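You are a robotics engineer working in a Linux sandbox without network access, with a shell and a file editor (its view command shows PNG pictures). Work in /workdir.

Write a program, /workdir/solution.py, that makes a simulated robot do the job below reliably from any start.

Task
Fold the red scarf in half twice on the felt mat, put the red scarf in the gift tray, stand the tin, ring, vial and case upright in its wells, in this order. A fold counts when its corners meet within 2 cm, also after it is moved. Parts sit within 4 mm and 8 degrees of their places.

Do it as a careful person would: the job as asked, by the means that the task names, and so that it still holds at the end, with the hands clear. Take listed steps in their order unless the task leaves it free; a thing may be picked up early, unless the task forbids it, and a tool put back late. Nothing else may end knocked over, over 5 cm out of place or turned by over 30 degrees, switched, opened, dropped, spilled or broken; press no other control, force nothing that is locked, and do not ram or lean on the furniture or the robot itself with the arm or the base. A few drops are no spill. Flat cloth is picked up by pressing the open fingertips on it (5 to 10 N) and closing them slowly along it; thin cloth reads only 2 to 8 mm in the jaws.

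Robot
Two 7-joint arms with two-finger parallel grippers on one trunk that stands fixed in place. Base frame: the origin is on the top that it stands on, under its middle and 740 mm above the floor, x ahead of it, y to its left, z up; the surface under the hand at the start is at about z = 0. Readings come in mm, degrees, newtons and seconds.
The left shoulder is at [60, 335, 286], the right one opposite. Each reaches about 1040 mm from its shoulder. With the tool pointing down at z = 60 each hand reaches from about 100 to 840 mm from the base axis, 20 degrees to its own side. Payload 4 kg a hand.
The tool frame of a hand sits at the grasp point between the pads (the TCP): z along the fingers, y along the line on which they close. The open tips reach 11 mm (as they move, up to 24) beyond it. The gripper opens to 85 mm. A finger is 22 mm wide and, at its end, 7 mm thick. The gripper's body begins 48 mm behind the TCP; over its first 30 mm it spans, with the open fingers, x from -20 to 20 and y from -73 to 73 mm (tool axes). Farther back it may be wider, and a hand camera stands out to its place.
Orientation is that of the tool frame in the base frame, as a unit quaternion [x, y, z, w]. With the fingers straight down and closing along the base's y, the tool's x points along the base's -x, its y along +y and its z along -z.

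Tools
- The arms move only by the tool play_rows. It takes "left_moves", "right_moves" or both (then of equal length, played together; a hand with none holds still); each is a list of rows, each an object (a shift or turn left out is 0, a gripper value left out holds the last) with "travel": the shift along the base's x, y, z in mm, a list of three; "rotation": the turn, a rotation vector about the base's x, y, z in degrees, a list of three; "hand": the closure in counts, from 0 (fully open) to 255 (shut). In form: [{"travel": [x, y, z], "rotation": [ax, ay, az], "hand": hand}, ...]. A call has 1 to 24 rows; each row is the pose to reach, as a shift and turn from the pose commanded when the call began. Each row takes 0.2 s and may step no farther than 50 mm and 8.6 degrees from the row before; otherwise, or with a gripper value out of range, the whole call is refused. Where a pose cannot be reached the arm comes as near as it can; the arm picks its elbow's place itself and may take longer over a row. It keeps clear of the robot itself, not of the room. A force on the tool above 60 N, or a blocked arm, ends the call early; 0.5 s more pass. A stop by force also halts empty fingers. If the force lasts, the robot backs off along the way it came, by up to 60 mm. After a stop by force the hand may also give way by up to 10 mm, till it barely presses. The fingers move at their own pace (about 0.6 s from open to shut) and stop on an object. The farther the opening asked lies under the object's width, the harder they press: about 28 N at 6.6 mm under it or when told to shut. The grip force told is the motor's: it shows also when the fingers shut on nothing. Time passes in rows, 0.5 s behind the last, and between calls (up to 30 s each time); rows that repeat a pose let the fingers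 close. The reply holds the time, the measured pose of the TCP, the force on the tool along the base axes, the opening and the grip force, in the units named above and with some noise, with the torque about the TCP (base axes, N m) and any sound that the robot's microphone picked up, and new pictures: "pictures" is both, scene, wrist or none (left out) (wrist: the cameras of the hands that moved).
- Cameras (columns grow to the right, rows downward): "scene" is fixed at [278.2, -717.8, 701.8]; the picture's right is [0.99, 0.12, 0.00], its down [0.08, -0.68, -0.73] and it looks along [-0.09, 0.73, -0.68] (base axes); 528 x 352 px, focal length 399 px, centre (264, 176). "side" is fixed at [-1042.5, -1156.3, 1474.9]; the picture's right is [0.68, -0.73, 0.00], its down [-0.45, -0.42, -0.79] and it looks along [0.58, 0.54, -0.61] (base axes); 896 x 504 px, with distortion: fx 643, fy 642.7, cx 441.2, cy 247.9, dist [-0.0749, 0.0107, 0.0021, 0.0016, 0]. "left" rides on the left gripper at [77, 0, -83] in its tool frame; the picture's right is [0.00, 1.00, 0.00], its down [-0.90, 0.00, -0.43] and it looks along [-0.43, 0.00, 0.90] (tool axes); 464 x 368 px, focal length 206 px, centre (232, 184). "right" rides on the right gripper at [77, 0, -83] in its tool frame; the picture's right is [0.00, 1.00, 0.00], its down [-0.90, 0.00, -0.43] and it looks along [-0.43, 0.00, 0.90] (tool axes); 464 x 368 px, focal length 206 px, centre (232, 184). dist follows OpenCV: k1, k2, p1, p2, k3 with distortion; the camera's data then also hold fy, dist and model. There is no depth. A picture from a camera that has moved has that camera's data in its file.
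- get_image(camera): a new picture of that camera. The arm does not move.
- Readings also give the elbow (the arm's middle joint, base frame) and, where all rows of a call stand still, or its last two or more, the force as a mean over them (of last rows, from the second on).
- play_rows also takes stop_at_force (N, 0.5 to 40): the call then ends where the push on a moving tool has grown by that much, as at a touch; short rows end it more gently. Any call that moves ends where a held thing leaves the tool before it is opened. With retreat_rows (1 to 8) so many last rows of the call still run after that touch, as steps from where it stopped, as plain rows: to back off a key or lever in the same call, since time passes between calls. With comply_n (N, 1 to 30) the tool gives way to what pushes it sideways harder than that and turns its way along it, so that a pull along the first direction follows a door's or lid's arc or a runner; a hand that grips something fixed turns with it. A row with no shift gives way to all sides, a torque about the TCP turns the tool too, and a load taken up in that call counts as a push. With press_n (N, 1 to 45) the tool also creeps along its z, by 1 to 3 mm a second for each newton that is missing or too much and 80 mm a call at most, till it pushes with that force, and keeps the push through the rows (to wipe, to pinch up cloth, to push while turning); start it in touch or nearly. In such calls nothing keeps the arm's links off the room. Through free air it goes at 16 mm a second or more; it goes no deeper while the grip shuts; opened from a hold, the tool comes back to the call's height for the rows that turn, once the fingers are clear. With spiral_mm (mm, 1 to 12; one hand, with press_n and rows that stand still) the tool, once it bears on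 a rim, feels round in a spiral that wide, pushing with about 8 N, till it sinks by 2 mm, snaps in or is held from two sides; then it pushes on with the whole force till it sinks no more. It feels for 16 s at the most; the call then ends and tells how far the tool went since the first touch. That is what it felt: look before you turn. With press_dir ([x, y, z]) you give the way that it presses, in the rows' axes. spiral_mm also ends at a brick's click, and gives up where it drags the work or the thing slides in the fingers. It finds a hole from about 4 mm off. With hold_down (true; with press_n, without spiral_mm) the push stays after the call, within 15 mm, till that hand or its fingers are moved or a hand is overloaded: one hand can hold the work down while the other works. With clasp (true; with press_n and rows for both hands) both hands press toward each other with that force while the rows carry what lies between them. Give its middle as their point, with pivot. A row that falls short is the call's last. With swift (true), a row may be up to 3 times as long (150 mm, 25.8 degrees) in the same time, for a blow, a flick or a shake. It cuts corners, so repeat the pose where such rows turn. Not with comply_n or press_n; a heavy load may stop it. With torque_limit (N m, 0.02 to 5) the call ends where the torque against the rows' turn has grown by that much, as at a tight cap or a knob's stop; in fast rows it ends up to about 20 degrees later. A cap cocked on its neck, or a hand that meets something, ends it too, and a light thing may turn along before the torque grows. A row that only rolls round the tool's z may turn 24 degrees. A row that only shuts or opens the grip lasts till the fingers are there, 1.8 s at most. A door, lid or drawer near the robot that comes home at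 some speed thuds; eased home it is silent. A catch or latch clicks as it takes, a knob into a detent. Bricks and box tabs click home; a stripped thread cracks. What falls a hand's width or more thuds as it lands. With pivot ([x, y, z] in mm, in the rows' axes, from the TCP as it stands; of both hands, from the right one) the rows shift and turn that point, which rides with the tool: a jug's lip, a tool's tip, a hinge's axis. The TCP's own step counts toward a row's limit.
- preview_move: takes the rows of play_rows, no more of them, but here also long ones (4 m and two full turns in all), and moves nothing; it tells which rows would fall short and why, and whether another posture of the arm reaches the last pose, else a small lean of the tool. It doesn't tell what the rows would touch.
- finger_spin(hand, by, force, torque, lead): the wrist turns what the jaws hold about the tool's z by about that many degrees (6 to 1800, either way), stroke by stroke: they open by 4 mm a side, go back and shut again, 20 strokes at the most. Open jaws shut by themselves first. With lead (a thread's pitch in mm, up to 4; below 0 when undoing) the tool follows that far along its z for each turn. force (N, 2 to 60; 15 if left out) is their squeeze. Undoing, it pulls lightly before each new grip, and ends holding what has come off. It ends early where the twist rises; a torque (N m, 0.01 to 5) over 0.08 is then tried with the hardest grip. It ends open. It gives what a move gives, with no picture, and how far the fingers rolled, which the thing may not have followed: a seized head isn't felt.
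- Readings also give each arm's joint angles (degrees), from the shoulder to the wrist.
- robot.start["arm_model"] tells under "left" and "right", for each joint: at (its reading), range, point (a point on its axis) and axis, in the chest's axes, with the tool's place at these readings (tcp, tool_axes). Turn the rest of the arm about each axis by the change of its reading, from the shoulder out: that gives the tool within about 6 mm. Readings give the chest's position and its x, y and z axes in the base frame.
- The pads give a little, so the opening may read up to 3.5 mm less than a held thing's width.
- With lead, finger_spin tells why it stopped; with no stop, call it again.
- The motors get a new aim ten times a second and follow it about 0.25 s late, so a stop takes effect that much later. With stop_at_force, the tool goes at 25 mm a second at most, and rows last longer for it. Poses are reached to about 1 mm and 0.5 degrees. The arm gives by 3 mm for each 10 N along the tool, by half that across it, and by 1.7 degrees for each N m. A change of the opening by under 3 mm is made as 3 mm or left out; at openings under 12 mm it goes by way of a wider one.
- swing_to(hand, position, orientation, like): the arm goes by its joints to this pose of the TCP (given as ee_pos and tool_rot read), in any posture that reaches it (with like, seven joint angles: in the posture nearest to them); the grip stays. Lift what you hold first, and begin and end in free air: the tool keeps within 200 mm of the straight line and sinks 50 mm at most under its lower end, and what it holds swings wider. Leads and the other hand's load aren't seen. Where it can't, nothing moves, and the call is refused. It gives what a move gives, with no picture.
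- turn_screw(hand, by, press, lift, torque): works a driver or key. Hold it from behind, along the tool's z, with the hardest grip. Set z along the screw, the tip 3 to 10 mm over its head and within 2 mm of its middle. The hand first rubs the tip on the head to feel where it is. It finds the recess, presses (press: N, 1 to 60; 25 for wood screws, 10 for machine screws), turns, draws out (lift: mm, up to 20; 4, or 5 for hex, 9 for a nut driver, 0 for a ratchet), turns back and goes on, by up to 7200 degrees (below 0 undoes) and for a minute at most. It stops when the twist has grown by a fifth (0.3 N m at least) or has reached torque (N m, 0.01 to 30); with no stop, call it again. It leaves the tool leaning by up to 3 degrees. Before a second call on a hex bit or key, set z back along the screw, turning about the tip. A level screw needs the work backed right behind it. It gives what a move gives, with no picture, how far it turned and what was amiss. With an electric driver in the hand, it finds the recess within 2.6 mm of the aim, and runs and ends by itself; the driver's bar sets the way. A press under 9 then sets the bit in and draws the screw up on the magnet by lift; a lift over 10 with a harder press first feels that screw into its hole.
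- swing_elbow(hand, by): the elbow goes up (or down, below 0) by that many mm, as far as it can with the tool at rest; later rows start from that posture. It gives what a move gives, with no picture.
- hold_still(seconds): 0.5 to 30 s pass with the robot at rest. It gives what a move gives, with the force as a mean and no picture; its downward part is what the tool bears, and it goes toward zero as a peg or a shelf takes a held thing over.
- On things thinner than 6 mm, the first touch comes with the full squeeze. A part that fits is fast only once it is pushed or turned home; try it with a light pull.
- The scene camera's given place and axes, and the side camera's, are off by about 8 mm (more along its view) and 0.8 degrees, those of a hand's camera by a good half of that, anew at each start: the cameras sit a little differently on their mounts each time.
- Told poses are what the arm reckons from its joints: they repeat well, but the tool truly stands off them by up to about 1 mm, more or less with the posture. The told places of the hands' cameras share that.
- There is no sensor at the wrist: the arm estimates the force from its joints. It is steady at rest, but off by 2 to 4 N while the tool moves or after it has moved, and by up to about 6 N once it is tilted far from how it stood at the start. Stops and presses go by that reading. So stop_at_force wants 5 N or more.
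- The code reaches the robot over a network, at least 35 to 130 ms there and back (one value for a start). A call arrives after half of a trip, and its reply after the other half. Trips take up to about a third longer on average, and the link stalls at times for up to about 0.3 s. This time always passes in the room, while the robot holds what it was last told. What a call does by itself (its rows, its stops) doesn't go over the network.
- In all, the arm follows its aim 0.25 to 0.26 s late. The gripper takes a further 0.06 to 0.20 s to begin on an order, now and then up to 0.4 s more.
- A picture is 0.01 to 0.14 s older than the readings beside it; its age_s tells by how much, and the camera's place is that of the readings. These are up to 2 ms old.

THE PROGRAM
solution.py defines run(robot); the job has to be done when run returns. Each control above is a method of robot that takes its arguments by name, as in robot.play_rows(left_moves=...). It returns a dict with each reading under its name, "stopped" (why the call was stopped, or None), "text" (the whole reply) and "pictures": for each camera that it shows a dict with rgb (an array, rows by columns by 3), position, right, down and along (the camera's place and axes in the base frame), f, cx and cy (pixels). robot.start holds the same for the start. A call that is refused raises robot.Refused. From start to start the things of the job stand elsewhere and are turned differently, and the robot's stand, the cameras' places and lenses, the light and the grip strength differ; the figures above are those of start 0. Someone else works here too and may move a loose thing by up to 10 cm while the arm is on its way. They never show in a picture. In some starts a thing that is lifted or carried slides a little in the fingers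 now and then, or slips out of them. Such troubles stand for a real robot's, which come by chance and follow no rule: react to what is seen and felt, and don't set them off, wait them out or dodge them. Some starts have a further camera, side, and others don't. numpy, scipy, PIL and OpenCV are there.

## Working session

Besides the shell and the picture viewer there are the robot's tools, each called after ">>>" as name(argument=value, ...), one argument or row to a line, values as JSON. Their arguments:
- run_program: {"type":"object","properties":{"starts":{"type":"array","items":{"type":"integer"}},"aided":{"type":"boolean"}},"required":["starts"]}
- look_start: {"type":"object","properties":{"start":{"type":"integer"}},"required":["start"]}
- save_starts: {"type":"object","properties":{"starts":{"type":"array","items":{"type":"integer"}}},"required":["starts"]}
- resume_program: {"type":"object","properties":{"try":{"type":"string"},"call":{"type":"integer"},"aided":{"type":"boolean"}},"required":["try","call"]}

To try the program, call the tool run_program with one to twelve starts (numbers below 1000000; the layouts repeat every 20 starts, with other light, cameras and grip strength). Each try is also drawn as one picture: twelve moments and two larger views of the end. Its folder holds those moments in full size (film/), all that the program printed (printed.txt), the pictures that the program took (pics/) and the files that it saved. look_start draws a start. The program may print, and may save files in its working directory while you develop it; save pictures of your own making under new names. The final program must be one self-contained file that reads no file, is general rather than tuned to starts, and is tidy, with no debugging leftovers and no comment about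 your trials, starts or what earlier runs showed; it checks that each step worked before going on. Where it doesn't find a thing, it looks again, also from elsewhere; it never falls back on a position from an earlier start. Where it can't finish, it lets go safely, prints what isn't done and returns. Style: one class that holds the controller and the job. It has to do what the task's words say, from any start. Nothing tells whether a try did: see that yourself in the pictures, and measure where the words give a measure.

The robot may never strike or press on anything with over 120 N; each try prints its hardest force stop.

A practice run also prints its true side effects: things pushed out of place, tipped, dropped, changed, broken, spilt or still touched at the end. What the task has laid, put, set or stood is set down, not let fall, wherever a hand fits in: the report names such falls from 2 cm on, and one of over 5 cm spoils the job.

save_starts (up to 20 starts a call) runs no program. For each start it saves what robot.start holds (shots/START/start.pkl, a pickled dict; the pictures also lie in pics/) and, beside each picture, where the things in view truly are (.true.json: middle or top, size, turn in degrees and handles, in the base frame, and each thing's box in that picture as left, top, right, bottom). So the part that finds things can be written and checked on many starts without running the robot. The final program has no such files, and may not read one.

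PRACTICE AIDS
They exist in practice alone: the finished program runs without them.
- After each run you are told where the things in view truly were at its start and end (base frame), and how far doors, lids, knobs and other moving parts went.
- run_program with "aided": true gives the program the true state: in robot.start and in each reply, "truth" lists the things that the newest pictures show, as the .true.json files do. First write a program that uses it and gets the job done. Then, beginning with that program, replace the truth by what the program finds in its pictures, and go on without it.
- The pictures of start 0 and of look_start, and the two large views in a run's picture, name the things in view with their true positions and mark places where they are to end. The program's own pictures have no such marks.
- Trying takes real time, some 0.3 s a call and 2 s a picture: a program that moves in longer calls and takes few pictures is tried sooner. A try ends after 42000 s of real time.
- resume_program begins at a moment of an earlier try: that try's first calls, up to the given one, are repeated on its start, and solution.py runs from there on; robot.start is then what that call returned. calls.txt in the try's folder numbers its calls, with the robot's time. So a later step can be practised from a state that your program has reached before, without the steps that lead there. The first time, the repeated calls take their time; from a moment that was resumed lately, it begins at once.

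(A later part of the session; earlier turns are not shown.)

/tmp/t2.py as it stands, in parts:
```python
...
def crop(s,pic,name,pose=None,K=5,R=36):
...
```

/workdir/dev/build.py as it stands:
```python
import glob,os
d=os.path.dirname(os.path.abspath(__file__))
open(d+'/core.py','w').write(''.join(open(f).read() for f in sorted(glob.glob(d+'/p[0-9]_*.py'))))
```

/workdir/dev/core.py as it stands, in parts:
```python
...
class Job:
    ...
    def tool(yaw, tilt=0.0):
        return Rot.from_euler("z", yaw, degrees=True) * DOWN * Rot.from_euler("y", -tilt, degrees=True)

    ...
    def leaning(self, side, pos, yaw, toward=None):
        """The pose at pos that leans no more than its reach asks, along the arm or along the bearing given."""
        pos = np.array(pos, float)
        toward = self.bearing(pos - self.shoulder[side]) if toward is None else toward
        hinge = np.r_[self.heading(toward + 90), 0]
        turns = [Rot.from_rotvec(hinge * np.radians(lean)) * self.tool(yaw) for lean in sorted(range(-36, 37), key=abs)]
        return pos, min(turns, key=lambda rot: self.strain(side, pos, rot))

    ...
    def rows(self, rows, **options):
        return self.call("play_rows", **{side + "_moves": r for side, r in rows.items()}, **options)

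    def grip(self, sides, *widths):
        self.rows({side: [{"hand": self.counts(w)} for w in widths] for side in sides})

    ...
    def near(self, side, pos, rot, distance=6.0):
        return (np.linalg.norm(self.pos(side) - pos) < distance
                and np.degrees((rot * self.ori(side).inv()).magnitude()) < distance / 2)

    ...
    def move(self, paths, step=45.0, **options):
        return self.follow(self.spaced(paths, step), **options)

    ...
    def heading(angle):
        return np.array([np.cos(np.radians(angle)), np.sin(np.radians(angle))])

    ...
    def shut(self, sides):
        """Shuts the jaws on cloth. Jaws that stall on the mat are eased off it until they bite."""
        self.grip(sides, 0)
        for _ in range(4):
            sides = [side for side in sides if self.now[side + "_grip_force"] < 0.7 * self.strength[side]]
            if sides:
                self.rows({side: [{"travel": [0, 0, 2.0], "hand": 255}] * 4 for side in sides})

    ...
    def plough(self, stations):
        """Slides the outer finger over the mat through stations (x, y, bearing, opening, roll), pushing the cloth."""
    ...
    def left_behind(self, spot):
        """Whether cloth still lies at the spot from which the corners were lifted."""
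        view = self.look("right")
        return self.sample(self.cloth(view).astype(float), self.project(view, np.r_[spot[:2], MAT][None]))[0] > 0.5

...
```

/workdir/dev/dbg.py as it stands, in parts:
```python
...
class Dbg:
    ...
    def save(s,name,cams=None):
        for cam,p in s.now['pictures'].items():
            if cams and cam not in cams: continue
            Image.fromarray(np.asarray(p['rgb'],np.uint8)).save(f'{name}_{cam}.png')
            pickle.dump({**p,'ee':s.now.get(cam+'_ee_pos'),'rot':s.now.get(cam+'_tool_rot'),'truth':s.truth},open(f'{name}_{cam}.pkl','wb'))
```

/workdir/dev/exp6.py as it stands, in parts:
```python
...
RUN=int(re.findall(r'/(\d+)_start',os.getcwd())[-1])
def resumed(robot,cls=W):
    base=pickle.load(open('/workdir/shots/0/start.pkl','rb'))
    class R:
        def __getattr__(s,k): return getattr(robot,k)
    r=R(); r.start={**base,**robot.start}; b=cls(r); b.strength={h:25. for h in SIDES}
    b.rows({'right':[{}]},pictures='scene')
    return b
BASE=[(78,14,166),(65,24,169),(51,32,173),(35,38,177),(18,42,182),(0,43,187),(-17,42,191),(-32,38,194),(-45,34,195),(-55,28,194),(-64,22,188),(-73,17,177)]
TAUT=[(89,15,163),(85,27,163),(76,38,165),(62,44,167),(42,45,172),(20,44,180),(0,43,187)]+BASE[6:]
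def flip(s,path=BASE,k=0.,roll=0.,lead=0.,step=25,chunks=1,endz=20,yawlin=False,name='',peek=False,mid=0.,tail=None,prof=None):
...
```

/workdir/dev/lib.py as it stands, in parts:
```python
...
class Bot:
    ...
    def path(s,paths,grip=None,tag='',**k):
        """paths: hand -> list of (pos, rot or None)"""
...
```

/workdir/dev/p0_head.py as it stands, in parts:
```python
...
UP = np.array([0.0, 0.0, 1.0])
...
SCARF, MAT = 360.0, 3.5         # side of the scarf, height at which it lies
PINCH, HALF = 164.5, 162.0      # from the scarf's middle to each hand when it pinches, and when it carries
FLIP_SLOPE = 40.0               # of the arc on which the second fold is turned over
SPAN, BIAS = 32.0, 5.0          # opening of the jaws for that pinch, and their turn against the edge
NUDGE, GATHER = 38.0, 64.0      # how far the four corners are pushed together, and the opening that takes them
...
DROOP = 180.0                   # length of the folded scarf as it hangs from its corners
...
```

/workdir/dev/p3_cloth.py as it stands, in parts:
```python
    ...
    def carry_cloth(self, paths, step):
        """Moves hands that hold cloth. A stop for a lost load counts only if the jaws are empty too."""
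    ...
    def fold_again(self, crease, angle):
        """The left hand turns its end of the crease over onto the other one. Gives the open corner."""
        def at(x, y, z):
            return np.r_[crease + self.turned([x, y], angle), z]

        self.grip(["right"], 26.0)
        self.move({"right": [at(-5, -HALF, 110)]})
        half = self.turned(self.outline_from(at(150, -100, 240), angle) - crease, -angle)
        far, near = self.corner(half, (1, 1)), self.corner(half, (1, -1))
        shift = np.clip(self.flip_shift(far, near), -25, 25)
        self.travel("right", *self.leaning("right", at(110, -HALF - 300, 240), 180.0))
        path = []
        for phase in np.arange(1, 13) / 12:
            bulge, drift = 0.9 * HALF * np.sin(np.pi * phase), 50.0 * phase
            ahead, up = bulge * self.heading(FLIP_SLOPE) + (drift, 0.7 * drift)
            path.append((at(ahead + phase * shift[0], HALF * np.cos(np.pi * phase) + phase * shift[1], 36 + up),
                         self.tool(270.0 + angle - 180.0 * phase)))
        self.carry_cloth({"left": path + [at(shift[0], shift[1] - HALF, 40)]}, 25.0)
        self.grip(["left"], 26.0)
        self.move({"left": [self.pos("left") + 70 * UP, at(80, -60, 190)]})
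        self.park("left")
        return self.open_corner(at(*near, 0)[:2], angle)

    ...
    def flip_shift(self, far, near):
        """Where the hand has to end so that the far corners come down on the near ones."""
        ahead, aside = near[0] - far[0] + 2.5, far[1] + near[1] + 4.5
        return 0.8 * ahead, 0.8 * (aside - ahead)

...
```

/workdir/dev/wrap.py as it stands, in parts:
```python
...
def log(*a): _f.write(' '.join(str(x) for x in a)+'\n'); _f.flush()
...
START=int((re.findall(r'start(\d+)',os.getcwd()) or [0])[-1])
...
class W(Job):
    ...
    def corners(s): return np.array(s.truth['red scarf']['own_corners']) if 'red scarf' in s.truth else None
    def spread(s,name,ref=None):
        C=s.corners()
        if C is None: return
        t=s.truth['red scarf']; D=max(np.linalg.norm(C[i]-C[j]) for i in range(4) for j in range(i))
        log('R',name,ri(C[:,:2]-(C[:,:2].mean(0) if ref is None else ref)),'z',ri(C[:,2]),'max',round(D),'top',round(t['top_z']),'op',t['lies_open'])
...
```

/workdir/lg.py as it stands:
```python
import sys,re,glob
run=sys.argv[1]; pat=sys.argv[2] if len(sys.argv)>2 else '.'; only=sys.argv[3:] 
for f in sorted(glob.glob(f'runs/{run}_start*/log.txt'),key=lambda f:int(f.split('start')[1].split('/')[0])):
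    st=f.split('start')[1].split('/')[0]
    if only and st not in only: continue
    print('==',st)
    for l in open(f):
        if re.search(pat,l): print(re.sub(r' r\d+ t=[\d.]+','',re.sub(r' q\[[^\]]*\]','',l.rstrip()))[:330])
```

```bash
cd /workdir; cat > solution.py <<'E'
import sys; sys.path.insert(0,'/workdir/dev')
from exp6 import *
P=[0,30,52,55,35,14,0]
def run(robot):
    flip(resumed(robot),name=f'{START} {RUN}',path=BASE if RUN%2 else TAUT,prof=P,lead=30)
E
```

```text
(no output)
```

>>> resume_program(
  try="057_start32",
  call=45,
  aided=true,
)

```text
start 32: the program ran to its end; ended at 106 s after 6 calls; force stops 0; side effects: none; picture: runs/087_start32/film.png
truly, at the start (base frame, mm): red scarf middle [350.0, 3.0, 3.0], its own corners [[170.0, 183.0, 3.0], [170.0, -177.0, 3.0], [530.0, -177.0, 3.0], [530.0, 183.0, 3.0]], 100% lying open; felt mat top [410.0, 23.0, 3.0], turned 90.0 degrees; gift tray top [242.0, -388.0, 4.0], turned 90.0 degrees; hair pin tin middle [75.0, -614.0, 13.0], turned 163.0 degrees; wooden scarf ring middle [369.0, -690.0, 13.0], turned 30.0 degrees; glitter vial middle [468.0, -695.0, 21.0], turned -77.0 degrees; brooch case middle [290.0, -664.0, 15.0], turned -11.0 degrees; bare hair stick middle [182.0, -797.0, 22.0], turned -90.0 degrees; bare hair stick middle [182.0, -835.0, 22.0], turned -90.0 degrees; bare hair stick middle [182.0, -873.0, 22.0], turned -90.0 degrees; stick rest middle [160.0, -835.0, 11.0], turned -90.0 degrees; pearl bead middle [210.0, -980.0, 11.0], turned -90.0 degrees; pearl bead middle [160.0, -980.0, 11.0], turned -90.0 degrees; spacer bead middle [110.0, -980.0, 8.0], turned -90.0 degrees; small wicker basket middle [457.0, -438.0, 20.0], turned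 -92.0 degrees; bead tray middle [160.0, -1080.0, 5.0], turned -90.0 degrees
truly, at the end (base frame, mm): red scarf middle [385.0, 5.0, 7.0], its own corners [[470.0, -84.0, 5.0], [470.0, -78.0, 3.0], [472.0, -81.0, 4.0], [461.0, -87.0, 4.0]], 26% lying open; felt mat top [410.0, 23.0, 3.0], turned 90.0 degrees; gift tray top [242.0, -388.0, 4.0], turned 90.0 degrees; hair pin tin middle [75.0, -614.0, 13.0], turned 163.0 degrees; wooden scarf ring middle [369.0, -690.0, 13.0], turned 30.0 degrees; glitter vial middle [468.0, -695.0, 21.0], turned -77.0 degrees; brooch case middle [290.0, -664.0, 15.0], turned -11.0 degrees; small wicker basket middle [457.0, -438.0, 20.0], turned -92.0 degrees; gift tray middle [242.0, -428.0, 15.0], turned -90.0 degrees
```

>>> resume_program(
  try="057_start32",
  call=45,
  aided=true,
)

```text
start 32: the program ran to its end; ended at 107 s after 6 calls; force stops 0; side effects: none; picture: runs/088_start32/film.png
truly, at the start (base frame, mm): red scarf middle [350.0, 3.0, 3.0], its own corners [[170.0, 183.0, 3.0], [170.0, -177.0, 3.0], [530.0, -177.0, 3.0], [530.0, 183.0, 3.0]], 100% lying open; felt mat top [410.0, 23.0, 3.0], turned 90.0 degrees; gift tray top [242.0, -388.0, 4.0], turned 90.0 degrees; hair pin tin middle [75.0, -614.0, 13.0], turned 163.0 degrees; wooden scarf ring middle [369.0, -690.0, 13.0], turned 30.0 degrees; glitter vial middle [468.0, -695.0, 21.0], turned -77.0 degrees; brooch case middle [290.0, -664.0, 15.0], turned -11.0 degrees; bare hair stick middle [182.0, -797.0, 22.0], turned -90.0 degrees; bare hair stick middle [182.0, -835.0, 22.0], turned -90.0 degrees; bare hair stick middle [182.0, -873.0, 22.0], turned -90.0 degrees; stick rest middle [160.0, -835.0, 11.0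], turned -90.0 degrees; pearl bead middle [210.0, -980.0, 11.0], turned -90.0 degrees; pearl bead middle [160.0, -980.0, 11.0], turned -90.0 degrees; spacer bead middle [110.0, -980.0, 8.0], turned -90.0 degrees; small wicker basket middle [457.0, -438.0, 20.0], turned -92.0 degrees; bead tray middle [160.0, -1080.0, 5.0], turned -90.0 degrees
truly, at the end (base frame, mm): red scarf middle [383.0, 5.0, 7.0], its own corners [[470.0, -82.0, 4.0], [473.0, -73.0, 3.0], [476.0, -75.0, 4.0], [461.0, -83.0, 4.0]], 26% lying open; felt mat top [410.0, 23.0, 3.0], turned 90.0 degrees; gift tray top [242.0, -388.0, 4.0], turned 90.0 degrees; hair pin tin middle [75.0, -614.0, 13.0], turned 163.0 degrees; wooden scarf ring middle [369.0, -690.0, 13.0], turned 30.0 degrees; glitter vial middle [468.0, -695.0, 21.0], turned -77.0 degrees; brooch case middle [290.0, -664.0, 15.0], turned -11.0 degrees; small wicker basket middle [457.0, -438.0, 20.0], turned -92.0 degrees; gift tray middle [242.0, -428.0, 15.0], turned -90.0 degrees
```

>>> resume_program(
  try="057_start38",
  call=44,
  aided=true,
)

```text
start 38: the program ran to its end; ended at 115 s after 6 calls; force stops 0; side effects: none; picture: runs/089_start38/film.png
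truly, at the start (base frame, mm): red scarf middle [350.0, 353.0, 3.0], its own corners [[170.0, 533.0, 3.0], [170.0, 173.0, 3.0], [530.0, 173.0, 3.0], [530.0, 533.0, 3.0]], 100% lying open; felt mat top [410.0, 373.0, 3.0], turned 90.0 degrees; gift tray top [242.0, -37.0, 4.0], turned 90.0 degrees; hair pin tin middle [373.0, -303.0, 13.0], turned -97.0 degrees; wooden scarf ring middle [189.0, -349.0, 13.0], turned 143.0 degrees; glitter vial middle [449.0, -348.0, 21.0], turned 24.0 degrees; brooch case middle [179.0, -275.0, 15.0], turned -66.0 degrees; small wicker basket middle [482.0, -85.0, 20.0], turned -90.0 degrees; gift tray middle [242.0, -77.0, 15.0], turned -90.0 degrees
truly, at the end (base frame, mm): red scarf middle [381.0, 233.0, 9.0], its own corners [[467.0, 143.0, 4.0], [459.0, 147.0, 3.0], [466.0, 144.0, 4.0], [437.0, 173.0, 4.0]], 25% lying open; felt mat top [410.0, 373.0, 3.0], turned 90.0 degrees; gift tray top [242.0, -37.0, 4.0], turned 90.0 degrees; hair pin tin middle [373.0, -303.0, 13.0], turned -97.0 degrees; wooden scarf ring middle [189.0, -349.0, 13.0], turned 143.0 degrees; glitter vial middle [449.0, -348.0, 21.0], turned 24.0 degrees; brooch case middle [179.0, -275.0, 15.0], turned -66.0 degrees; small wicker basket middle [482.0, -85.0, 20.0], turned -90.0 degrees; gift tray middle [242.0, -77.0, 15.0], turned -90.0 degrees
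```

>>> resume_program(
  try="057_start38",
  call=44,
  aided=true,
)

```text
start 38: the program ran to its end; ended at 116 s after 6 calls; force stops 0; side effects: none; picture: runs/090_start38/film.png
truly, at the start (base frame, mm): red scarf middle [350.0, 353.0, 3.0], its own corners [[170.0, 533.0, 3.0], [170.0, 173.0, 3.0], [530.0, 173.0, 3.0], [530.0, 533.0, 3.0]], 100% lying open; felt mat top [410.0, 373.0, 3.0], turned 90.0 degrees; gift tray top [242.0, -37.0, 4.0], turned 90.0 degrees; hair pin tin middle [373.0, -303.0, 13.0], turned -97.0 degrees; wooden scarf ring middle [189.0, -349.0, 13.0], turned 143.0 degrees; glitter vial middle [449.0, -348.0, 21.0], turned 24.0 degrees; brooch case middle [179.0, -275.0, 15.0], turned -66.0 degrees; small wicker basket middle [482.0, -85.0, 20.0], turned -90.0 degrees; gift tray middle [242.0, -77.0, 15.0], turned -90.0 degrees
truly, at the end (base frame, mm): red scarf middle [380.0, 234.0, 8.0], its own corners [[470.0, 151.0, 5.0], [464.0, 154.0, 3.0], [471.0, 152.0, 4.0], [463.0, 149.0, 4.0]], 24% lying open; felt mat top [410.0, 373.0, 3.0], turned 90.0 degrees; gift tray top [242.0, -37.0, 4.0], turned 90.0 degrees; hair pin tin middle [373.0, -303.0, 13.0], turned -97.0 degrees; wooden scarf ring middle [189.0, -349.0, 13.0], turned 143.0 degrees; glitter vial middle [449.0, -348.0, 21.0], turned 24.0 degrees; brooch case middle [179.0, -275.0, 15.0], turned -66.0 degrees; small wicker basket middle [482.0, -85.0, 20.0], turned -90.0 degrees; gift tray middle [242.0, -77.0, 15.0], turned -90.0 degrees
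```

>>> resume_program(
  try="057_start34",
  call=45,
  aided=true,
)

```text
start 34: the program ran to its end; ended at 113 s after 6 calls; force stops 0; side effects: none; picture: runs/091_start34/film.png
truly, at the start (base frame, mm): red scarf middle [400.0, 53.0, 3.0], its own corners [[220.0, 233.0, 3.0], [220.0, -127.0, 3.0], [580.0, -127.0, 3.0], [580.0, 233.0, 3.0]], 100% lying open; felt mat top [460.0, 73.0, 3.0], turned 90.0 degrees; gift tray top [292.0, -338.0, 4.0], turned 90.0 degrees; hair pin tin middle [150.0, -597.0, 13.0], turned -50.0 degrees; wooden scarf ring middle [526.0, -609.0, 13.0], turned 136.0 degrees; glitter vial middle [460.0, -618.0, 21.0], turned 139.0 degrees; brooch case middle [388.0, -598.0, 15.0], turned -114.0 degrees; gift tray middle [292.0, -378.0, 15.0], turned -90.0 degrees; small wicker basket middle [496.0, -387.0, 20.0], turned -90.0 degrees; bare hair stick middle [232.0, -747.0, 22.0], turned -90.0 degrees; bare hair stick middle [232.0, -785.0, 22.0], turned -90.0 degrees; stick rest middle [210.0, -785.0, 11.0], turned -90.0 degrees; bare hair stick middle [232.0, -823.0, 22.0], turned -90.0 degrees
truly, at the end (base frame, mm): red scarf middle [381.0, 0.0, 8.0], its own corners [[462.0, -96.0, 4.0], [470.0, -77.0, 4.0], [470.0, -82.0, 4.0], [440.0, -103.0, 3.0]], 27% lying open; felt mat top [460.0, 73.0, 3.0], turned 90.0 degrees; gift tray top [292.0, -338.0, 4.0], turned 90.0 degrees; hair pin tin middle [150.0, -597.0, 13.0], turned -50.0 degrees; wooden scarf ring middle [526.0, -609.0, 13.0], turned 136.0 degrees; glitter vial middle [460.0, -618.0, 21.0], turned 139.0 degrees; brooch case middle [388.0, -598.0, 15.0], turned -114.0 degrees; small wicker basket middle [496.0, -387.0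, 20.0], turned -90.0 degrees; gift tray middle [292.0, -378.0, 15.0], turned -90.0 degrees
```

>>> resume_program(
  try="057_start34",
  call=45,
  aided=true,
)

```text
start 34: the program ran to its end; ended at 114 s after 6 calls; force stops 0; side effects: none; picture: runs/092_start34/film.png
truly, at the start (base frame, mm): red scarf middle [400.0, 53.0, 3.0], its own corners [[220.0, 233.0, 3.0], [220.0, -127.0, 3.0], [580.0, -127.0, 3.0], [580.0, 233.0, 3.0]], 100% lying open; felt mat top [460.0, 73.0, 3.0], turned 90.0 degrees; gift tray top [292.0, -338.0, 4.0], turned 90.0 degrees; hair pin tin middle [150.0, -597.0, 13.0], turned -50.0 degrees; wooden scarf ring middle [526.0, -609.0, 13.0], turned 136.0 degrees; glitter vial middle [460.0, -618.0, 21.0], turned 139.0 degrees; brooch case middle [388.0, -598.0, 15.0], turned -114.0 degrees; gift tray middle [292.0, -378.0, 15.0], turned -90.0 degrees; small wicker basket middle [496.0, -387.0, 20.0], turned -90.0 degrees; bare hair stick middle [232.0, -747.0, 22.0], turned -90.0 degrees; bare hair stick middle [232.0, -785.0, 22.0], turned -90.0 degrees; stick rest middle [210.0, -785.0, 11.0], turned -90.0 degrees; bare hair stick middle [232.0, -823.0, 22.0], turned -90.0 degrees
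truly, at the end (base frame, mm): red scarf middle [383.0, 3.0, 9.0], its own corners [[470.0, -84.0, 4.0], [474.0, -70.0, 3.0], [474.0, -75.0, 4.0], [467.0, -62.0, 4.0]], 25% lying open; felt mat top [460.0, 73.0, 3.0], turned 90.0 degrees; gift tray top [292.0, -338.0, 4.0], turned 90.0 degrees; hair pin tin middle [150.0, -597.0, 13.0], turned -50.0 degrees; wooden scarf ring middle [526.0, -609.0, 13.0], turned 136.0 degrees; glitter vial middle [460.0, -618.0, 21.0], turned 139.0 degrees; brooch case middle [388.0, -598.0, 15.0], turned -114.0 degrees; small wicker basket middle [496.0, -387.0, 20.0], turned -90.0 degrees; gift tray middle [292.0, -378.0, 15.0], turned -90.0 degrees
```

```bash
cd /workdir; for r in 087 088 089 090 091 092; do for f in runs/${r}_start*/log.txt; do grep '^R' $f; done; done
```

```text
R 32 87 rel pre [-4,2] C0 [160,-184,5] C3-C0 [-9,-3,-1] d1 [0,0] top 24.0 w 25.6
R 32 88 rel pre [-4,2] C0 [160,-182,4] C3-C0 [-9,-1,0] d1 [3,5] top 24.0 w 25.6
R 38 89 rel pre [-1,1] C0 [157,-186,4] C3-C0 [-30,30,0] d1 [0,0] top 40.0 w 25.6
R 38 90 rel pre [-1,1] C0 [160,-178,5] C3-C0 [-7,-2,-1] d1 [5,7] top 42.0 w 25.6
R 34 91 rel pre [0,3] C0 [152,-196,4] C3-C0 [-22,-7,-1] d1 [-1,0] top 25.0 w 25.6
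R 34 92 rel pre [0,3] C0 [160,-184,4] C3-C0 [-3,22,0] d1 [3,7] top 30.0 w 25.6
```

```bash
cd /workdir; ls runs/092_start34 runs/090_start38; python3 - <<'E'
from PIL import Image
import glob
fs=[sorted(glob.glob(f'/workdir/runs/{r}/v*_scene.png'))[-1] for r in ['092_start34','090_start38','088_start32','079_start34']]
ims=[Image.open(f).crop((150,40,400,200)).resize((750,480),Image.LANCZOS) for f in fs]
S=Image.new('RGB',(1500,960))
for i,m in enumerate(ims): S.paste(m,((i%2)*750,(i//2)*480))
S.save('/tmp/s.png')
E
```

```text
runs/090_start38:
calls.txt
film
film.png
log.txt
pics
printed.txt
solution.py
v001_resumed_scene.pkl
v001_resumed_scene.png
v006_flip_scene.pkl
v006_flip_scene.png

runs/092_start34:
calls.txt
film
film.png
log.txt
pics
printed.txt
solution.py
v001_resumed_scene.pkl
v001_resumed_scene.png
v006_flip_scene.pkl
v006_flip_scene.png
```

View /tmp/s.png

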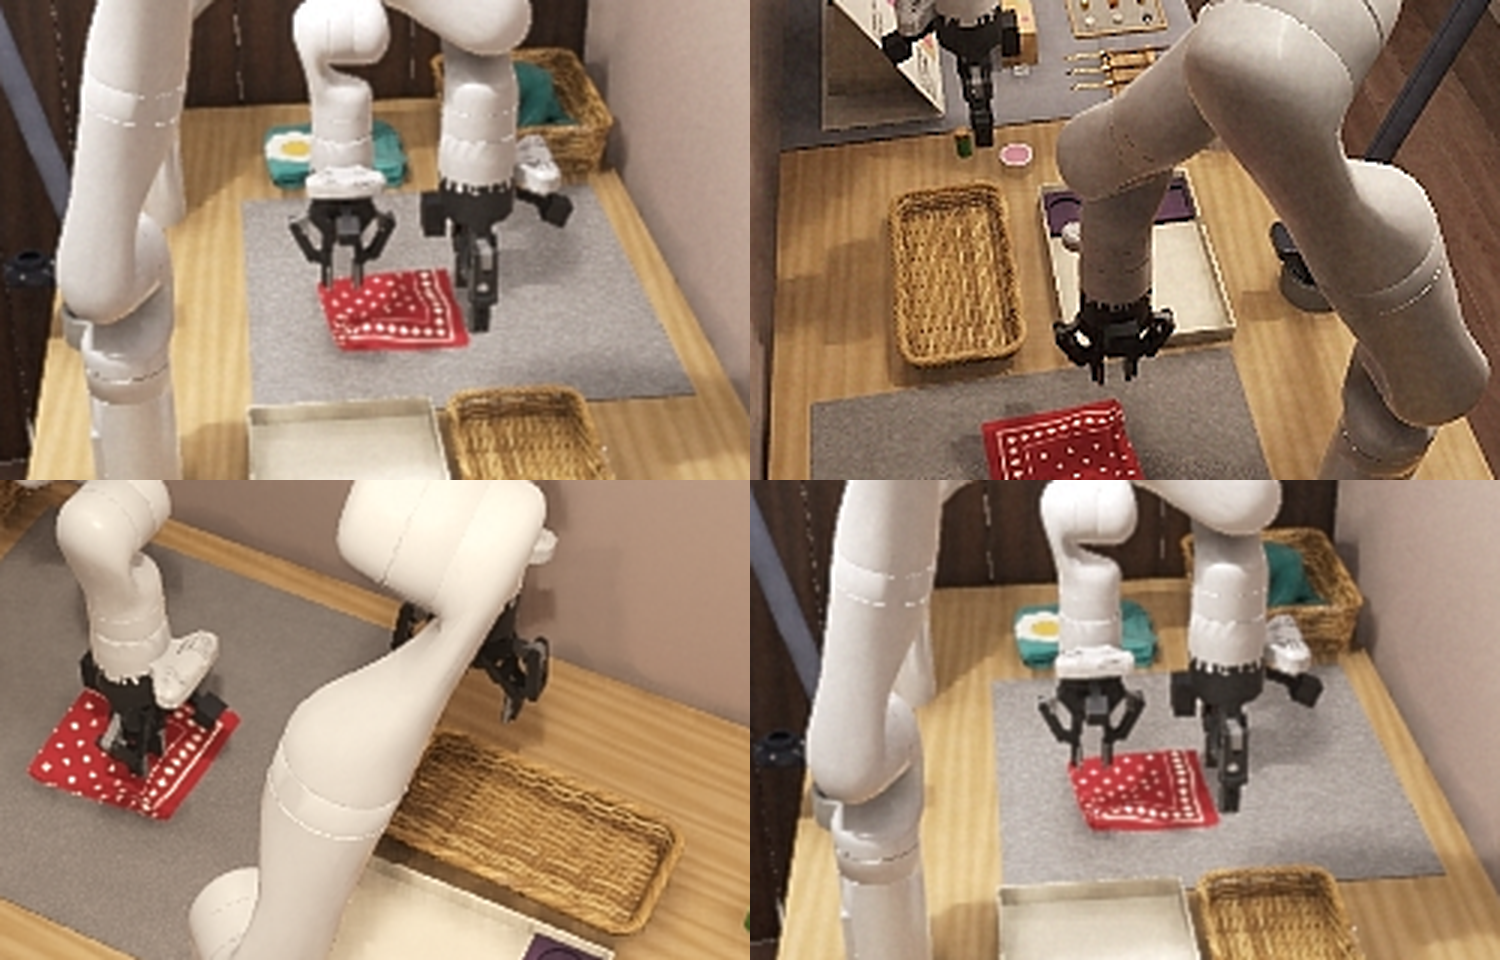

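```bash
cd /workdir; python3 - <<'E'
import re
p='dev/p0_head.py'; s=open(p).read()
s=s.replace('''FLIP_SLOPE = 40.0               # of the arc on which the second fold is turned over
''','''FLIP = (    # the second fold's arc about the middle of the first crease: bearing, elevation, radius, roll of the hand
    (89, 15, 163, 1), (85, 27, 163, 4), (76, 38, 165, 12), (62, 44, 167, 24), (42, 45, 172, 39), (20, 44, 180, 49),
    (0, 43, 187, 52), (-17, 42, 191, 42), (-32, 38, 194, 34), (-45, 34, 195, 24), (-55, 28, 194, 17),
    (-64, 22, 188, 12), (-73, 17, 177, 8), (-90, 7, 163, 0))
LEAD = 25.0                     # the hand turns this far ahead of that arc, so that the inner layer comes along
''')
open(p,'w').write(s)
p='dev/p3_cloth.py'; s=open(p).read()
a=s.index("        path = []\n        for phase"); b=s.index('        self.grip(["left"], 26.0)')
s=s[:a]+'''        path = []
        for bearing, elevation, radius, roll in FLIP:
            out, up = radius * self.heading(elevation)
            rot = (Rot.from_rotvec(np.r_[self.heading(bearing + angle), 0] * np.radians(roll))
                   * self.tool(180.0 + angle + bearing - LEAD * self.heading(bearing)[0]))
            point = at(*(out * self.heading(bearing) + shift * (90 - bearing) / 180), MAT + 0.5 + up)
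            path.append((point - 16 * rot.apply(UP), rot))
        self.carry_cloth({"left": path}, 25.0)
'''+s[b:]
s=s.replace("near[0] - far[0] + 2.5, far[1] + near[1] + 4.5","near[0] - far[0] + 3.5, far[1] + near[1] + 6.5")
s=s.replace("for run, z in ((124, DROOP + 35)","for run, z in ((124, DROOP + 35)")
open(p,'w').write(s)
E
python3 dev/build.py; python3 lg.py 057 '^R (flip|plough|lifted|tray)' 31 22 34; python3 lg.py 055 '^R (flip|plough|lifted|tray)' 560;  python3 lg.py 057 'plough|shut|take_corners' 31 | head -12
```

```text
== 22
R flip [[1,8],[-1,8],[-1,1],[-14,-2]] z [4,3,4,4] max 18 top 27 op 0.26
R plough [[7,5],[5,3],[3,0],[-7,-10]] z [5,4,5,8] max 21 top 48 op 0.2
R lifted 0 w2.7 [[5,6],[3,4],[0,0],[-9,-10]] z [53,53,53,56] max 21 top 95 op 0.14
R tray [[4,6],[4,3],[0,1],[-8,-10]] z [4,6,4,8] max 21 top 44 op 0.21
== 31
R flip [[2,13],[-2,14],[1,11],[-21,-3]] z [4,3,4,4] max 28 top 28 op 0.26
R plough [[11,7],[26,-13],[10,7],[-9,-19]] z [5,3,6,5] max 36 top 36 op 0.22
R lifted 1 w2.4 [[-10,22],[50,-40],[-10,22],[-30,-4]] z [56,3,56,57] max 103 top 86 op 0.23
R plough [[6,4],[13,-9],[4,2],[-10,-23]] z [8,4,8,10] max 31 top 40 op 0.19
R lifted 1 w1.9 [[-8,22],[44,-34],[-10,19],[-24,-6]] z [58,3,58,59] max 94 top 88 op 0.19
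R plough [[40,12],[47,2],[43,11],[13,8]] z [16,4,14,17] max 37 top 50 op 0.16
R lifted 0 w1.9 [[-2,14],[32,-34],[0,12],[-30,8]] z [65,4,61,65] max 97 top 97 op 0.16
R tray [[6,-17],[3,24],[8,-10],[-16,3]] z [15,5,6,13] max 42 top 61 op 0.16
== 34
R flip [[0,6],[-4,10],[-4,6],[-26,-8]] z [4,3,4,4] max 30 top 28 op 0.26
R plough [[7,2],[8,0],[4,-1],[-10,-22]] z [5,3,6,5] max 29 top 41 op 0.2
R lifted 0 w2.9 [[4,8],[6,4],[2,4],[-12,-16]] z [52,48,53,53] max 29 top 86 op 0.15
R tray [[10,-5],[4,-5],[6,-1],[-19,10]] z [5,4,5,4] max 33 top 43 op 0.21
== 560
R flip [[-2,3],[-1,7],[0,-1],[-2,5]] z [5,3,4,4] max 8 top 26 op 0.25
R plough [[4,0],[23,-17],[2,-1],[4,0]] z [6,3,4,5] max 26 top 45 op 0.2
R lifted 1 w2.4 [[-16,15],[48,-44],[-18,13],[-16,15]] z [57,3,55,56] max 102 top 95 op 0.23
R plough [[-5,-7],[0,-5],[-5,-7],[-3,-5]] z [7,4,7,7] max 6 top 49 op 0.17
R lifted 0 w2.4 [[-2,0],[6,0],[-2,0],[0,1]] z [57,52,58,57] max 10 top 98 op 0.13
R tray [[12,-15],[-32,43],[8,-16],[12,-13]] z [4,11,4,4] max 73 top 60 op 0.19
== 31
[37 shut ] l[400.8,217.4,28.1] F[-1,0,8] w1.7 g43 r[399.7,-110.3,27.9] F[0,0,6] w1.7 g43 S[[237,235,3],[237,-125,3],[564,-128,3],[565,232,3]] top18 op0.92
[53 plough ] r[454.9,-73.3,60.2] F[-1,-1,0] w64.3 g0
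[54 plough ] r[454.1,-72.4,26.7] F[0,-2,0] w64.3 g0
[55 plough ] r[457.7,-75.2,22.6] F[2,-6,12] w66.0 g6
[56 plough ] r[405.8,-20.2,28.5] F[4,-5,13] w5.3 g5 S[[414,-14,5],[429,-34,3],[413,-14,6],[394,-40,5]] top36 op0.22
R plough [[11,7],[26,-13],[10,7],[-9,-19]] z [5,3,6,5] max 36 top 36 op 0.22
[57 shut ] r[405.1,-20.0,28.5] F[4,-4,10] w5.3 g4 S[[413,-14,5],[429,-34,3],[413,-14,6],[394,-40,5]] top36 op0.22
[58 shut ] r[404.4,-19.7,28.8] F[4,-4,9] w2.4 g42 S[[411,-13,6],[429,-35,3],[411,-13,6],[391,-39,6]] top37 op0.22
[59 take_corners ] r[362.3,19.7,79.2] F[1,-2,-1] w2.4 g43 S[[369,26,56],[429,-35,3],[369,26,56],[349,1,57]] top86 op0.23
[61 take_corners ] r[422.1,-37.0,32.8] F[0,1,0] w2.4 g43 S[[429,-30,10],[450,-55,3],[429,-31,10],[409,-56,11]] top40 op0.22
[62 take_corners ] r[422.1,-37.0,32.7] F[0,1,0] w25.2 g0 S[[434,-36,6],[450,-55,3],[433,-35,6],[419,-63,4]] top37 op0.22
```

```bash
cd /workdir; python3 lg.py 055 'plough|open_corner|outline_from|^R flip' 560 | cut -c1-220 | head -14; python3 lg.py 057 'outline_from|^R flip' 31 | cut -c1-220 | head -5; python3 lg.py 052 '^R (flip|plough|lifted)' | cut -c1-100 | head -50
```

```text
== 560
[43 outline_from ] r[444.9,206.2,240.0] F[0,0,0] w85.1 g0 S[[458,513,3],[466,152,3],[468,145,4],[470,505,3]] top25 op0.5
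[44 outline_from ] r[444.5,206.3,239.9] F[-2,0,0] w85.1 g0 S[[458,513,3],[466,152,3],[468,145,4],[469,505,3]] top25 op0.5
[51 outline_from ] r[417.8,165.9,130.0] F[0,0,0] w85.1 g0
[52 outline_from ] r[417.6,165.4,129.6] F[0,0,-1] w85.1 g0
R flip [[-2,3],[-1,7],[0,-1],[-2,5]] z [5,3,4,4] max 8 top 26 op 0.25
[53 plough ] r[450.2,160.8,60.8] F[0,0,-1] w64.0 g0
[54 plough ] r[451.4,161.9,27.0] F[1,1,-1] w64.0 g0
[55 plough ] r[454.0,158.9,22.1] F[0,-7,11] w68.0 g5
[56 plough ] r[402.5,215.1,28.9] F[4,-4,13] w5.5 g3 S[[403,213,6],[422,196,3],[401,212,4],[403,213,5]] top45 op0.2
R plough [[4,0],[23,-17],[2,-1],[4,0]] z [6,3,4,5] max 26 top 45 op 0.2
[66 outline_from ] r[416.9,165.0,130.9] F[0,0,-1] w85.1 g0
[67 outline_from ] r[417.2,165.3,130.5] F[0,0,0] w85.1 g0
[68 plough ] r[440.3,181.4,60.0] F[1,0,0] w64.5 g0
== 31
[43 outline_from ] r[460.2,-0.2,240.1] F[0,0,-2] w85.2 g0
[44 outline_from ] r[460.0,-0.3,240.2] F[0,-1,-2] w85.2 g0
[51 outline_from ] r[421.6,-56.2,130.1] F[-1,-1,0] w85.2 g0
[52 outline_from ] r[421.2,-56.5,130.1] F[0,-1,0] w85.2 g0
== 1
R lifted deeper 1.7
== 3
R flip [[2,6],[-17,6],[-7,-1],[-10,1]] z [3,3,3,4] max 19 top 25 op 0.25
R plough [[7,4],[-11,-13],[-4,-6],[-3,-6]] z [3,4,3,4] max 25 top 41 op 0.21
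R lifted 0 w2.8 [[9,10],[-8,-8],[-1,-2],[-1,0]] z [48,49,48,49] max 24 top 84 op 0.15
== 100
R flip [[2,20],[-5,13],[-12,-1],[-3,33]] z [3,3,4,4] max 35 top 29 op 0.26
R plough [[11,11],[4,5],[-6,-6],[19,18]] z [4,4,4,12] max 36 top 31 op 0.22
R lifted 0 w1.9 [[4,4],[-3,-2],[-13,-13],[12,11]] z [50,50,51,60] max 36 top 76 op 0.17
== 180
R lifted deeper 2.2
R flip [[-6,2],[0,17],[-1,7],[-23,-2]] z [4,3,4,4] max 30 top 26 op 0.25
R plough [[-2,1],[10,7],[3,7],[-14,-11]] z [5,4,4,10] max 31 top 36 op 0.2
R lifted 1 w2.5 [[-14,11],[49,-26],[-9,16],[-26,-1]] z [51,3,50,55] max 95 top 81 op 0.21
R plough [[-7,-5],[7,7],[-2,0],[-8,-22]] z [4,3,5,11] max 34 top 36 op 0.17
R lifted 0 w2.9 [[-3,-1],[10,12],[2,4],[-9,-16]] z [51,51,51,59] max 35 top 80 op 0.13
== 260
== 300
== 460
R flip [[1,9],[-4,10],[-7,0],[-4,9]] z [5,3,4,4] max 12 top 29 op 0.25
R plough [[6,5],[5,2],[-2,-3],[3,3]] z [7,3,4,4] max 12 top 37 op 0.21
R lifted 1 w2.7 [[-10,15],[40,-34],[-18,7],[-12,13]] z [53,3,50,50] max 85 top 82 op 0.22
R plough [[20,18],[18,17],[8,10],[14,15]] z [12,4,6,8] max 16 top 40 op 0.18
R lifted 0 w2.3 [[6,0],[2,4],[-6,-5],[-2,1]] z [58,51,53,55] max 14 top 85 op 0.14
== 480
R flip [[2,20],[-1,14],[-8,-1],[-4,27]] z [5,3,3,4] max 28 top 32 op 0.25
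R plough [[13,14],[7,8],[-5,-2],[9,12]] z [11,3,4,10] max 25 top 38 op 0.2
R lifted 0 w2.4 [[5,8],[4,-2],[-12,-10],[3,4]] z [59,48,52,58] max 25 top 83 op 0.16
== 500
R flip [[0,13],[-21,8],[-22,0],[-13,9]] z [4,3,4,4] max 26 top 30 op 0.26
R plough [[4,8],[-7,-6],[-7,-14],[-5,-2]] z [5,3,3,5] max 25 top 31 op 0.22
R lifted 1 w2.4 [[-16,33],[24,-29],[16,-29],[-24,24]] z [51,3,11,50] max 88 top 74 op 0.22
R plough [[27,19],[12,15],[5,13],[18,17]] z [14,3,4,6] max 25 top 33 op 0.2
R lifted 1 w2.1 [[-14,30],[22,-27],[8,-23],[-16,19]] z [63,9,6,50] max 86 top 82 op 0.19
R plough [[46,19],[27,22],[18,22],[38,16]] z [11,4,5,6] max 29 top 35 op 0.18
R lifted 1 w2.1 [[-6,20],[26,-29],[-12,-3],[-10,13]] z [65,10,46,52] max 80 top 90 op 0.18
== 520
R flip [[1,5],[-4,9],[-5,0],[-6,6]] z [4,3,3,4] max 9 top 24 op 0.26
R plough [[4,4],[0,1],[-4,-3],[0,0]] z [3,3,4,4] max 11 top 39 op 0.21
R lifted 0 w3.2 [[4,4],[0,0],[-4,-4],[0,0]] z [49,49,50,50] max 11 top 84 op 0.15
== 540
R flip [[-32,1],[-16,41],[-2,0],[-22,37]] z [4,3,3,5] max 43 top 46 op 0.23
R plough [[-9,-8],[15,11],[0,-1],[-1,10]] z [48,3,4,29] max 54 top 48 op 0.19
R lifted 1 w2.0 [[-20,4],[48,-28],[-16,10],[-12,14]] z [94,3,51,77] max 118 top 94 op 0.17
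R plough [[-9,-26],[-3,-19],[2,-34],[-10,-16]] z [60,3,5,38] max 58 top 60 op 0.16
R lifted 1 w2.3 [[-30,12],[40,-28],[8,4],[-18,12]] z [105,3,51,82] max 131 top 105 op 0.16
R plough [[3,7],[22,14],[14,12],[8,21]] z [60,3,4,39] max 60 top 60 op 0.13
R lifted 1 w2.3 [[-18,3],[43,-32],[-13,13],[-11,15]] z [106,3,52,85] max 125 top 106 op 0.14
== 560
```

```bash
cd /workdir; cat > dev/exp7.py <<'E'
from exp6 import *
def take(s,corner,nudge=38.,rolls=(8,8,0,0),bear=0.,name='',wig=0.,widths=(64,32,12,6),hang=True):
    corner=np.array(corner,float); bearing=135.+bear; inward=s.heading(bearing); side=s.heading(bearing+90)
    P=s.corners()
    st=[(*(corner-6*inward),bearing,widths[0],rolls[0])]
    p=corner+nudge*inward
    if wig: st+=[(*(p+wig*side),bearing,widths[0],rolls[0])]
    st+=[(*(p+inward*(widths[0]-w)),bearing,w,r) for w,r in zip(widths,rolls)]
    log('R',name); s.plough(st); s.shut(['right']); spot=s.pos('right')
    s.move({'right':[spot+np.r_[inward*run,up] for run,up in ((3,15),(20,40),(55,55))]},step=15.)
    s.left_behind(spot)
    if hang:
        here=s.pos('right')[:2]
        s.carry_cloth({'right':[s.leaning('right',np.r_[here+inward*run,z],225.) for run,z in ((45,170),(60,270))]},30.)
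        s.rows({'right':[{}]*5},pictures='scene'); s.spread('hang')
CORNER={31:None}
E
grep -h '^\[4[6-9]\|^\[5[0-2]' runs/057_start31/log.txt runs/055_start560/log.txt | grep -o 'S\[.*\]\]' ; cat > solution.py <<'E'
import sys; sys.path.insert(0,'/workdir/dev')
from exp7 import *
REL={31:(2,13),560:(-2,3)}
V={93:dict(nudge=52),94:dict(nudge=52),95:dict(rolls=(8,8,8,6)),96:dict(rolls=(8,8,8,6))}
def run(robot):
    s=resumed(robot); take(s,s.corners()[0,:2]-REL[START],name=f'{START} {V[RUN]}',**V[RUN])
E
```

```text
S[[512,-44,3],[469,-75,3],[472,-78,4],[493,-66,3]]
S[[472,-77,4],[469,-75,3],[471,-78,4],[448,-93,4]]
S[[473,-76,4],[469,-75,3],[472,-78,4],[450,-92,4]]
S[[502,177,3],[466,152,3],[467,144,4],[502,181,3]]
S[[464,147,5],[466,152,3],[467,144,4],[464,150,4]]
S[[465,148,5],[466,152,3],[467,144,4],[465,150,4]]
```

>>> resume_program(
  try="057_start31",
  call=52,
  aided=true,
)

```text
start 31: the program ran to its end; ended at 126 s after 10 calls; force stops 0; side effects: neckerchief is still touched; picture: runs/093_start31/film.png
truly, at the start (base frame, mm): red scarf middle [400.0, 53.0, 3.0], its own corners [[220.0, 233.0, 3.0], [220.0, -127.0, 3.0], [580.0, -127.0, 3.0], [580.0, 233.0, 3.0]], 100% lying open; felt mat top [460.0, 73.0, 3.0], turned 90.0 degrees; gift tray top [292.0, -337.0, 4.0], turned 90.0 degrees; hair pin tin middle [389.0, -616.0, 13.0], turned -72.0 degrees; wooden scarf ring middle [167.0, -580.0, 13.0], turned 93.0 degrees; glitter vial middle [100.0, -637.0, 21.0], turned 35.0 degrees; brooch case middle [513.0, -626.0, 15.0], turned 39.0 degrees; bare hair stick middle [232.0, -746.0, 22.0], turned -90.0 degrees; bare hair stick middle [232.0, -784.0, 22.0], turned -90.0 degrees; stick rest middle [210.0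, -785.0, 11.0], turned -90.0 degrees; bare hair stick middle [232.0, -822.0, 22.0], turned -90.0 degrees; spacer bead middle [160.0, -930.0, 8.0], turned -90.0 degrees; pearl bead middle [210.0, -930.0, 11.0], turned -90.0 degrees; pearl bead middle [260.0, -930.0, 11.0], turned -90.0 degrees
truly, at the end (base frame, mm): red scarf middle [305.0, 77.0, 213.0], its own corners [[316.0, 79.0, 246.0], [313.0, 76.0, 247.0], [314.0, 78.0, 247.0], [294.0, 56.0, 247.0]], 12% lying open; felt mat top [460.0, 73.0, 3.0], turned 90.0 degrees; gift tray top [292.0, -337.0, 4.0], turned 90.0 degrees; hair pin tin middle [389.0, -616.0, 13.0], turned -72.0 degrees; wooden scarf ring middle [167.0, -580.0, 13.0], turned 93.0 degrees; glitter vial middle [100.0, -637.0, 21.0], turned 35.0 degrees; brooch case middle [513.0, -626.0, 15.0], turned 39.0 degrees; folded teal t-shirt middle [345.0, 468.0, 31.0], turned -89.0 degrees; folded teal t-shirt middle [355.0, 472.0, 10.0], turned -91.0 degrees
```

>>> resume_program(
  try="055_start560",
  call=52,
  aided=true,
)

```text
start 560: the program ran to its end; ended at 143 s after 12 calls; force stops 0; side effects: neckerchief is still touched; picture: runs/094_start560/film.png
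truly, at the start (base frame, mm): red scarf middle [400.0, 353.0, 3.0], its own corners [[220.0, 533.0, 3.0], [220.0, 173.0, 3.0], [580.0, 173.0, 3.0], [580.0, 533.0, 3.0]], 100% lying open; felt mat top [460.0, 373.0, 3.0], turned 90.0 degrees; gift tray top [292.0, -38.0, 4.0], turned 90.0 degrees; hair pin tin middle [81.0, -224.0, 13.0], turned -163.0 degrees; wooden scarf ring middle [187.0, -309.0, 13.0], turned 4.0 degrees; glitter vial middle [101.0, -143.0, 21.0], turned -26.0 degrees; brooch case middle [392.0, -306.0, 15.0], turned -133.0 degrees; small wicker basket middle [504.0, -79.0, 20.0], turned -91.0 degrees; gift tray middle [292.0, -78.0, 15.0], turned -90.0 degrees; bare hair stick middle [232.0, -447.0, 22.0], turned -90.0 degrees
truly, at the end (base frame, mm): red scarf middle [319.0, 308.0, 198.0], its own corners [[307.0, 307.0, 248.0], [385.0, 271.0, 116.0], [304.0, 305.0, 248.0], [306.0, 306.0, 248.0]], 16% lying open; felt mat top [460.0, 373.0, 3.0], turned 90.0 degrees; gift tray top [292.0, -38.0, 4.0], turned 90.0 degrees; hair pin tin middle [81.0, -224.0, 13.0], turned -163.0 degrees; wooden scarf ring middle [187.0, -309.0, 13.0], turned 4.0 degrees; glitter vial middle [101.0, -143.0, 21.0], turned -26.0 degrees; brooch case middle [392.0, -306.0, 15.0], turned -133.0 degrees; folded teal t-shirt middle [345.0, 768.0, 31.0], turned -89.0 degrees; folded teal t-shirt middle [355.0, 772.0, 10.0], turned -91.0 degrees
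```

>>> resume_program(
  try="057_start31",
  call=52,
  aided=true,
)

```text
start 31: the program ran to its end; ended at 126 s after 10 calls; force stops 0; side effects: neckerchief is still touched; picture: runs/095_start31/film.png
truly, at the start (base frame, mm): red scarf middle [400.0, 53.0, 3.0], its own corners [[220.0, 233.0, 3.0], [220.0, -127.0, 3.0], [580.0, -127.0, 3.0], [580.0, 233.0, 3.0]], 100% lying open; felt mat top [460.0, 73.0, 3.0], turned 90.0 degrees; gift tray top [292.0, -337.0, 4.0], turned 90.0 degrees; hair pin tin middle [389.0, -616.0, 13.0], turned -72.0 degrees; wooden scarf ring middle [167.0, -580.0, 13.0], turned 93.0 degrees; glitter vial middle [100.0, -637.0, 21.0], turned 35.0 degrees; brooch case middle [513.0, -626.0, 15.0], turned 39.0 degrees; bare hair stick middle [232.0, -746.0, 22.0], turned -90.0 degrees; bare hair stick middle [232.0, -784.0, 22.0], turned -90.0 degrees; stick rest middle [210.0, -785.0, 11.0], turned -90.0 degrees; bare hair stick middle [232.0, -822.0, 22.0], turned -90.0 degrees; spacer bead middle [160.0, -930.0, 8.0], turned -90.0 degrees; pearl bead middle [210.0, -930.0, 11.0], turned -90.0 degrees; pearl bead middle [260.0, -930.0, 11.0], turned -90.0 degrees
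truly, at the end (base frame, mm): red scarf middle [331.0, 63.0, 184.0], its own corners [[328.0, 67.0, 246.0], [423.0, 18.0, 81.0], [326.0, 66.0, 246.0], [306.0, 44.0, 250.0]], 16% lying open; felt mat top [460.0, 73.0, 3.0], turned 90.0 degrees; gift tray top [292.0, -337.0, 4.0], turned 90.0 degrees; hair pin tin middle [389.0, -616.0, 13.0], turned -72.0 degrees; wooden scarf ring middle [167.0, -580.0, 13.0], turned 93.0 degrees; glitter vial middle [100.0, -637.0, 21.0], turned 35.0 degrees; brooch case middle [513.0, -626.0, 15.0], turned 39.0 degrees; folded teal t-shirt middle [345.0, 468.0, 31.0], turned -89.0 degrees; folded teal t-shirt middle [355.0, 472.0, 10.0], turned -91.0 degrees
```

>>> resume_program(
  try="055_start560",
  call=52,
  aided=true,
)

```text
start 560: the program ran to its end; ended at 143 s after 12 calls; force stops 0; side effects: neckerchief is still touched; picture: runs/096_start560/film.png
truly, at the start (base frame, mm): red scarf middle [400.0, 353.0, 3.0], its own corners [[220.0, 533.0, 3.0], [220.0, 173.0, 3.0], [580.0, 173.0, 3.0], [580.0, 533.0, 3.0]], 100% lying open; felt mat top [460.0, 373.0, 3.0], turned 90.0 degrees; gift tray top [292.0, -38.0, 4.0], turned 90.0 degrees; hair pin tin middle [81.0, -224.0, 13.0], turned -163.0 degrees; wooden scarf ring middle [187.0, -309.0, 13.0], turned 4.0 degrees; glitter vial middle [101.0, -143.0, 21.0], turned -26.0 degrees; brooch case middle [392.0, -306.0, 15.0], turned -133.0 degrees; small wicker basket middle [504.0, -79.0, 20.0], turned -91.0 degrees; gift tray middle [292.0, -78.0, 15.0], turned -90.0 degrees; bare hair stick middle [232.0, -447.0, 22.0], turned -90.0 degrees
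truly, at the end (base frame, mm): red scarf middle [333.0, 299.0, 190.0], its own corners [[319.0, 295.0, 247.0], [420.0, 259.0, 106.0], [316.0, 293.0, 245.0], [319.0, 296.0, 246.0]], 16% lying open; felt mat top [460.0, 373.0, 3.0], turned 90.0 degrees; gift tray top [292.0, -38.0, 4.0], turned 90.0 degrees; hair pin tin middle [81.0, -224.0, 13.0], turned -163.0 degrees; wooden scarf ring middle [187.0, -309.0, 13.0], turned 4.0 degrees; glitter vial middle [101.0, -143.0, 21.0], turned -26.0 degrees; brooch case middle [392.0, -306.0, 15.0], turned -133.0 degrees; folded teal t-shirt middle [345.0, 768.0, 31.0], turned -89.0 degrees; folded teal t-shirt middle [355.0, 772.0, 10.0], turned -91.0 degrees
```

```bash
cd /workdir; for r in 093 094 095 096; do for f in runs/${r}_start*/log.txt; do grep '^R' $f; done; done
```

```text
R 31 {'nudge': 52}
R plough [[10,7],[7,4],[8,6],[-12,-16]] z [5,6,5,5] max 32 top 48 op 0.19
R lifted 0 w2.4 [[7,7],[4,4],[5,5],[-16,-16]] z [53,53,53,53] max 33 top 95 op 0.16
R hang [[7,7],[4,4],[5,6],[-15,-16]] z [246,247,247,247] max 32 top 289 op 0.12
R 560 {'nudge': 52}
R plough [[3,0],[8,0],[1,-2],[2,-1]] z [7,3,7,7] max 8 top 51 op 0.18
R lifted 1 w2.4 [[-11,12],[38,-34],[-14,10],[-12,11]] z [57,5,57,57] max 86 top 100 op 0.2
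R hang [[-18,10],[60,-27],[-22,8],[-20,9]] z [248,116,248,248] max 159 top 292 op 0.16
R 31 {'rolls': (8, 8, 8, 6)}
R plough [[9,7],[8,3],[8,6],[-12,-16]] z [4,3,4,8] max 31 top 42 op 0.21
R lifted 1 w2.4 [[-8,21],[46,-38],[-10,19],[-30,-2]] z [53,3,53,57] max 100 top 89 op 0.22
R hang [[-18,18],[77,-31],[-20,17],[-40,-5]] z [246,81,246,250] max 207 top 282 op 0.16
R 560 {'rolls': (8, 8, 8, 6)}
R plough [[6,-1],[8,-1],[3,-3],[5,-1]] z [5,3,4,5] max 5 top 42 op 0.19
R lifted 1 w2.4 [[-12,12],[36,-35],[-14,10],[-12,12]] z [56,3,54,55] max 86 top 92 op 0.21
R hang [[-24,9],[76,-27],[-28,7],[-24,10]] z [247,106,245,246] max 177 top 283 op 0.16
```

```bash
cd /workdir; ls runs/094_start560 runs/094_start560/film; python3 - <<'E'
from PIL import Image
import glob
fs=[sorted(glob.glob(f'/workdir/runs/{r}/v*left_behind_right.png'))[-1] for r in ['094_start560','096_start560','093_start31','095_start31']]
ims=[Image.open(f).resize((696,552),Image.LANCZOS) for f in fs]
S=Image.new('RGB',(1392,1104))
for i,m in enumerate(ims): S.paste(m,((i%2)*696,(i//2)*552))
S.save('/tmp/s.png')
E
```

```text
runs/094_start560:
calls.txt
film
film.png
log.txt
pics
printed.txt
solution.py
v001_resumed_scene.pkl
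v001_resumed_scene.png
v010_left_behind_right.pkl
v010_left_behind_right.png
v012_take_scene.pkl
v012_take_scene.png

runs/094_start560/film:
00_0s.png
01_22s.png
02_35s.png
03_44s.png
04_56s.png
05_74s.png
06_85s.png
07_99s.png
08_116s.png
09_119s.png
10_135s.png
11_143s.png
```

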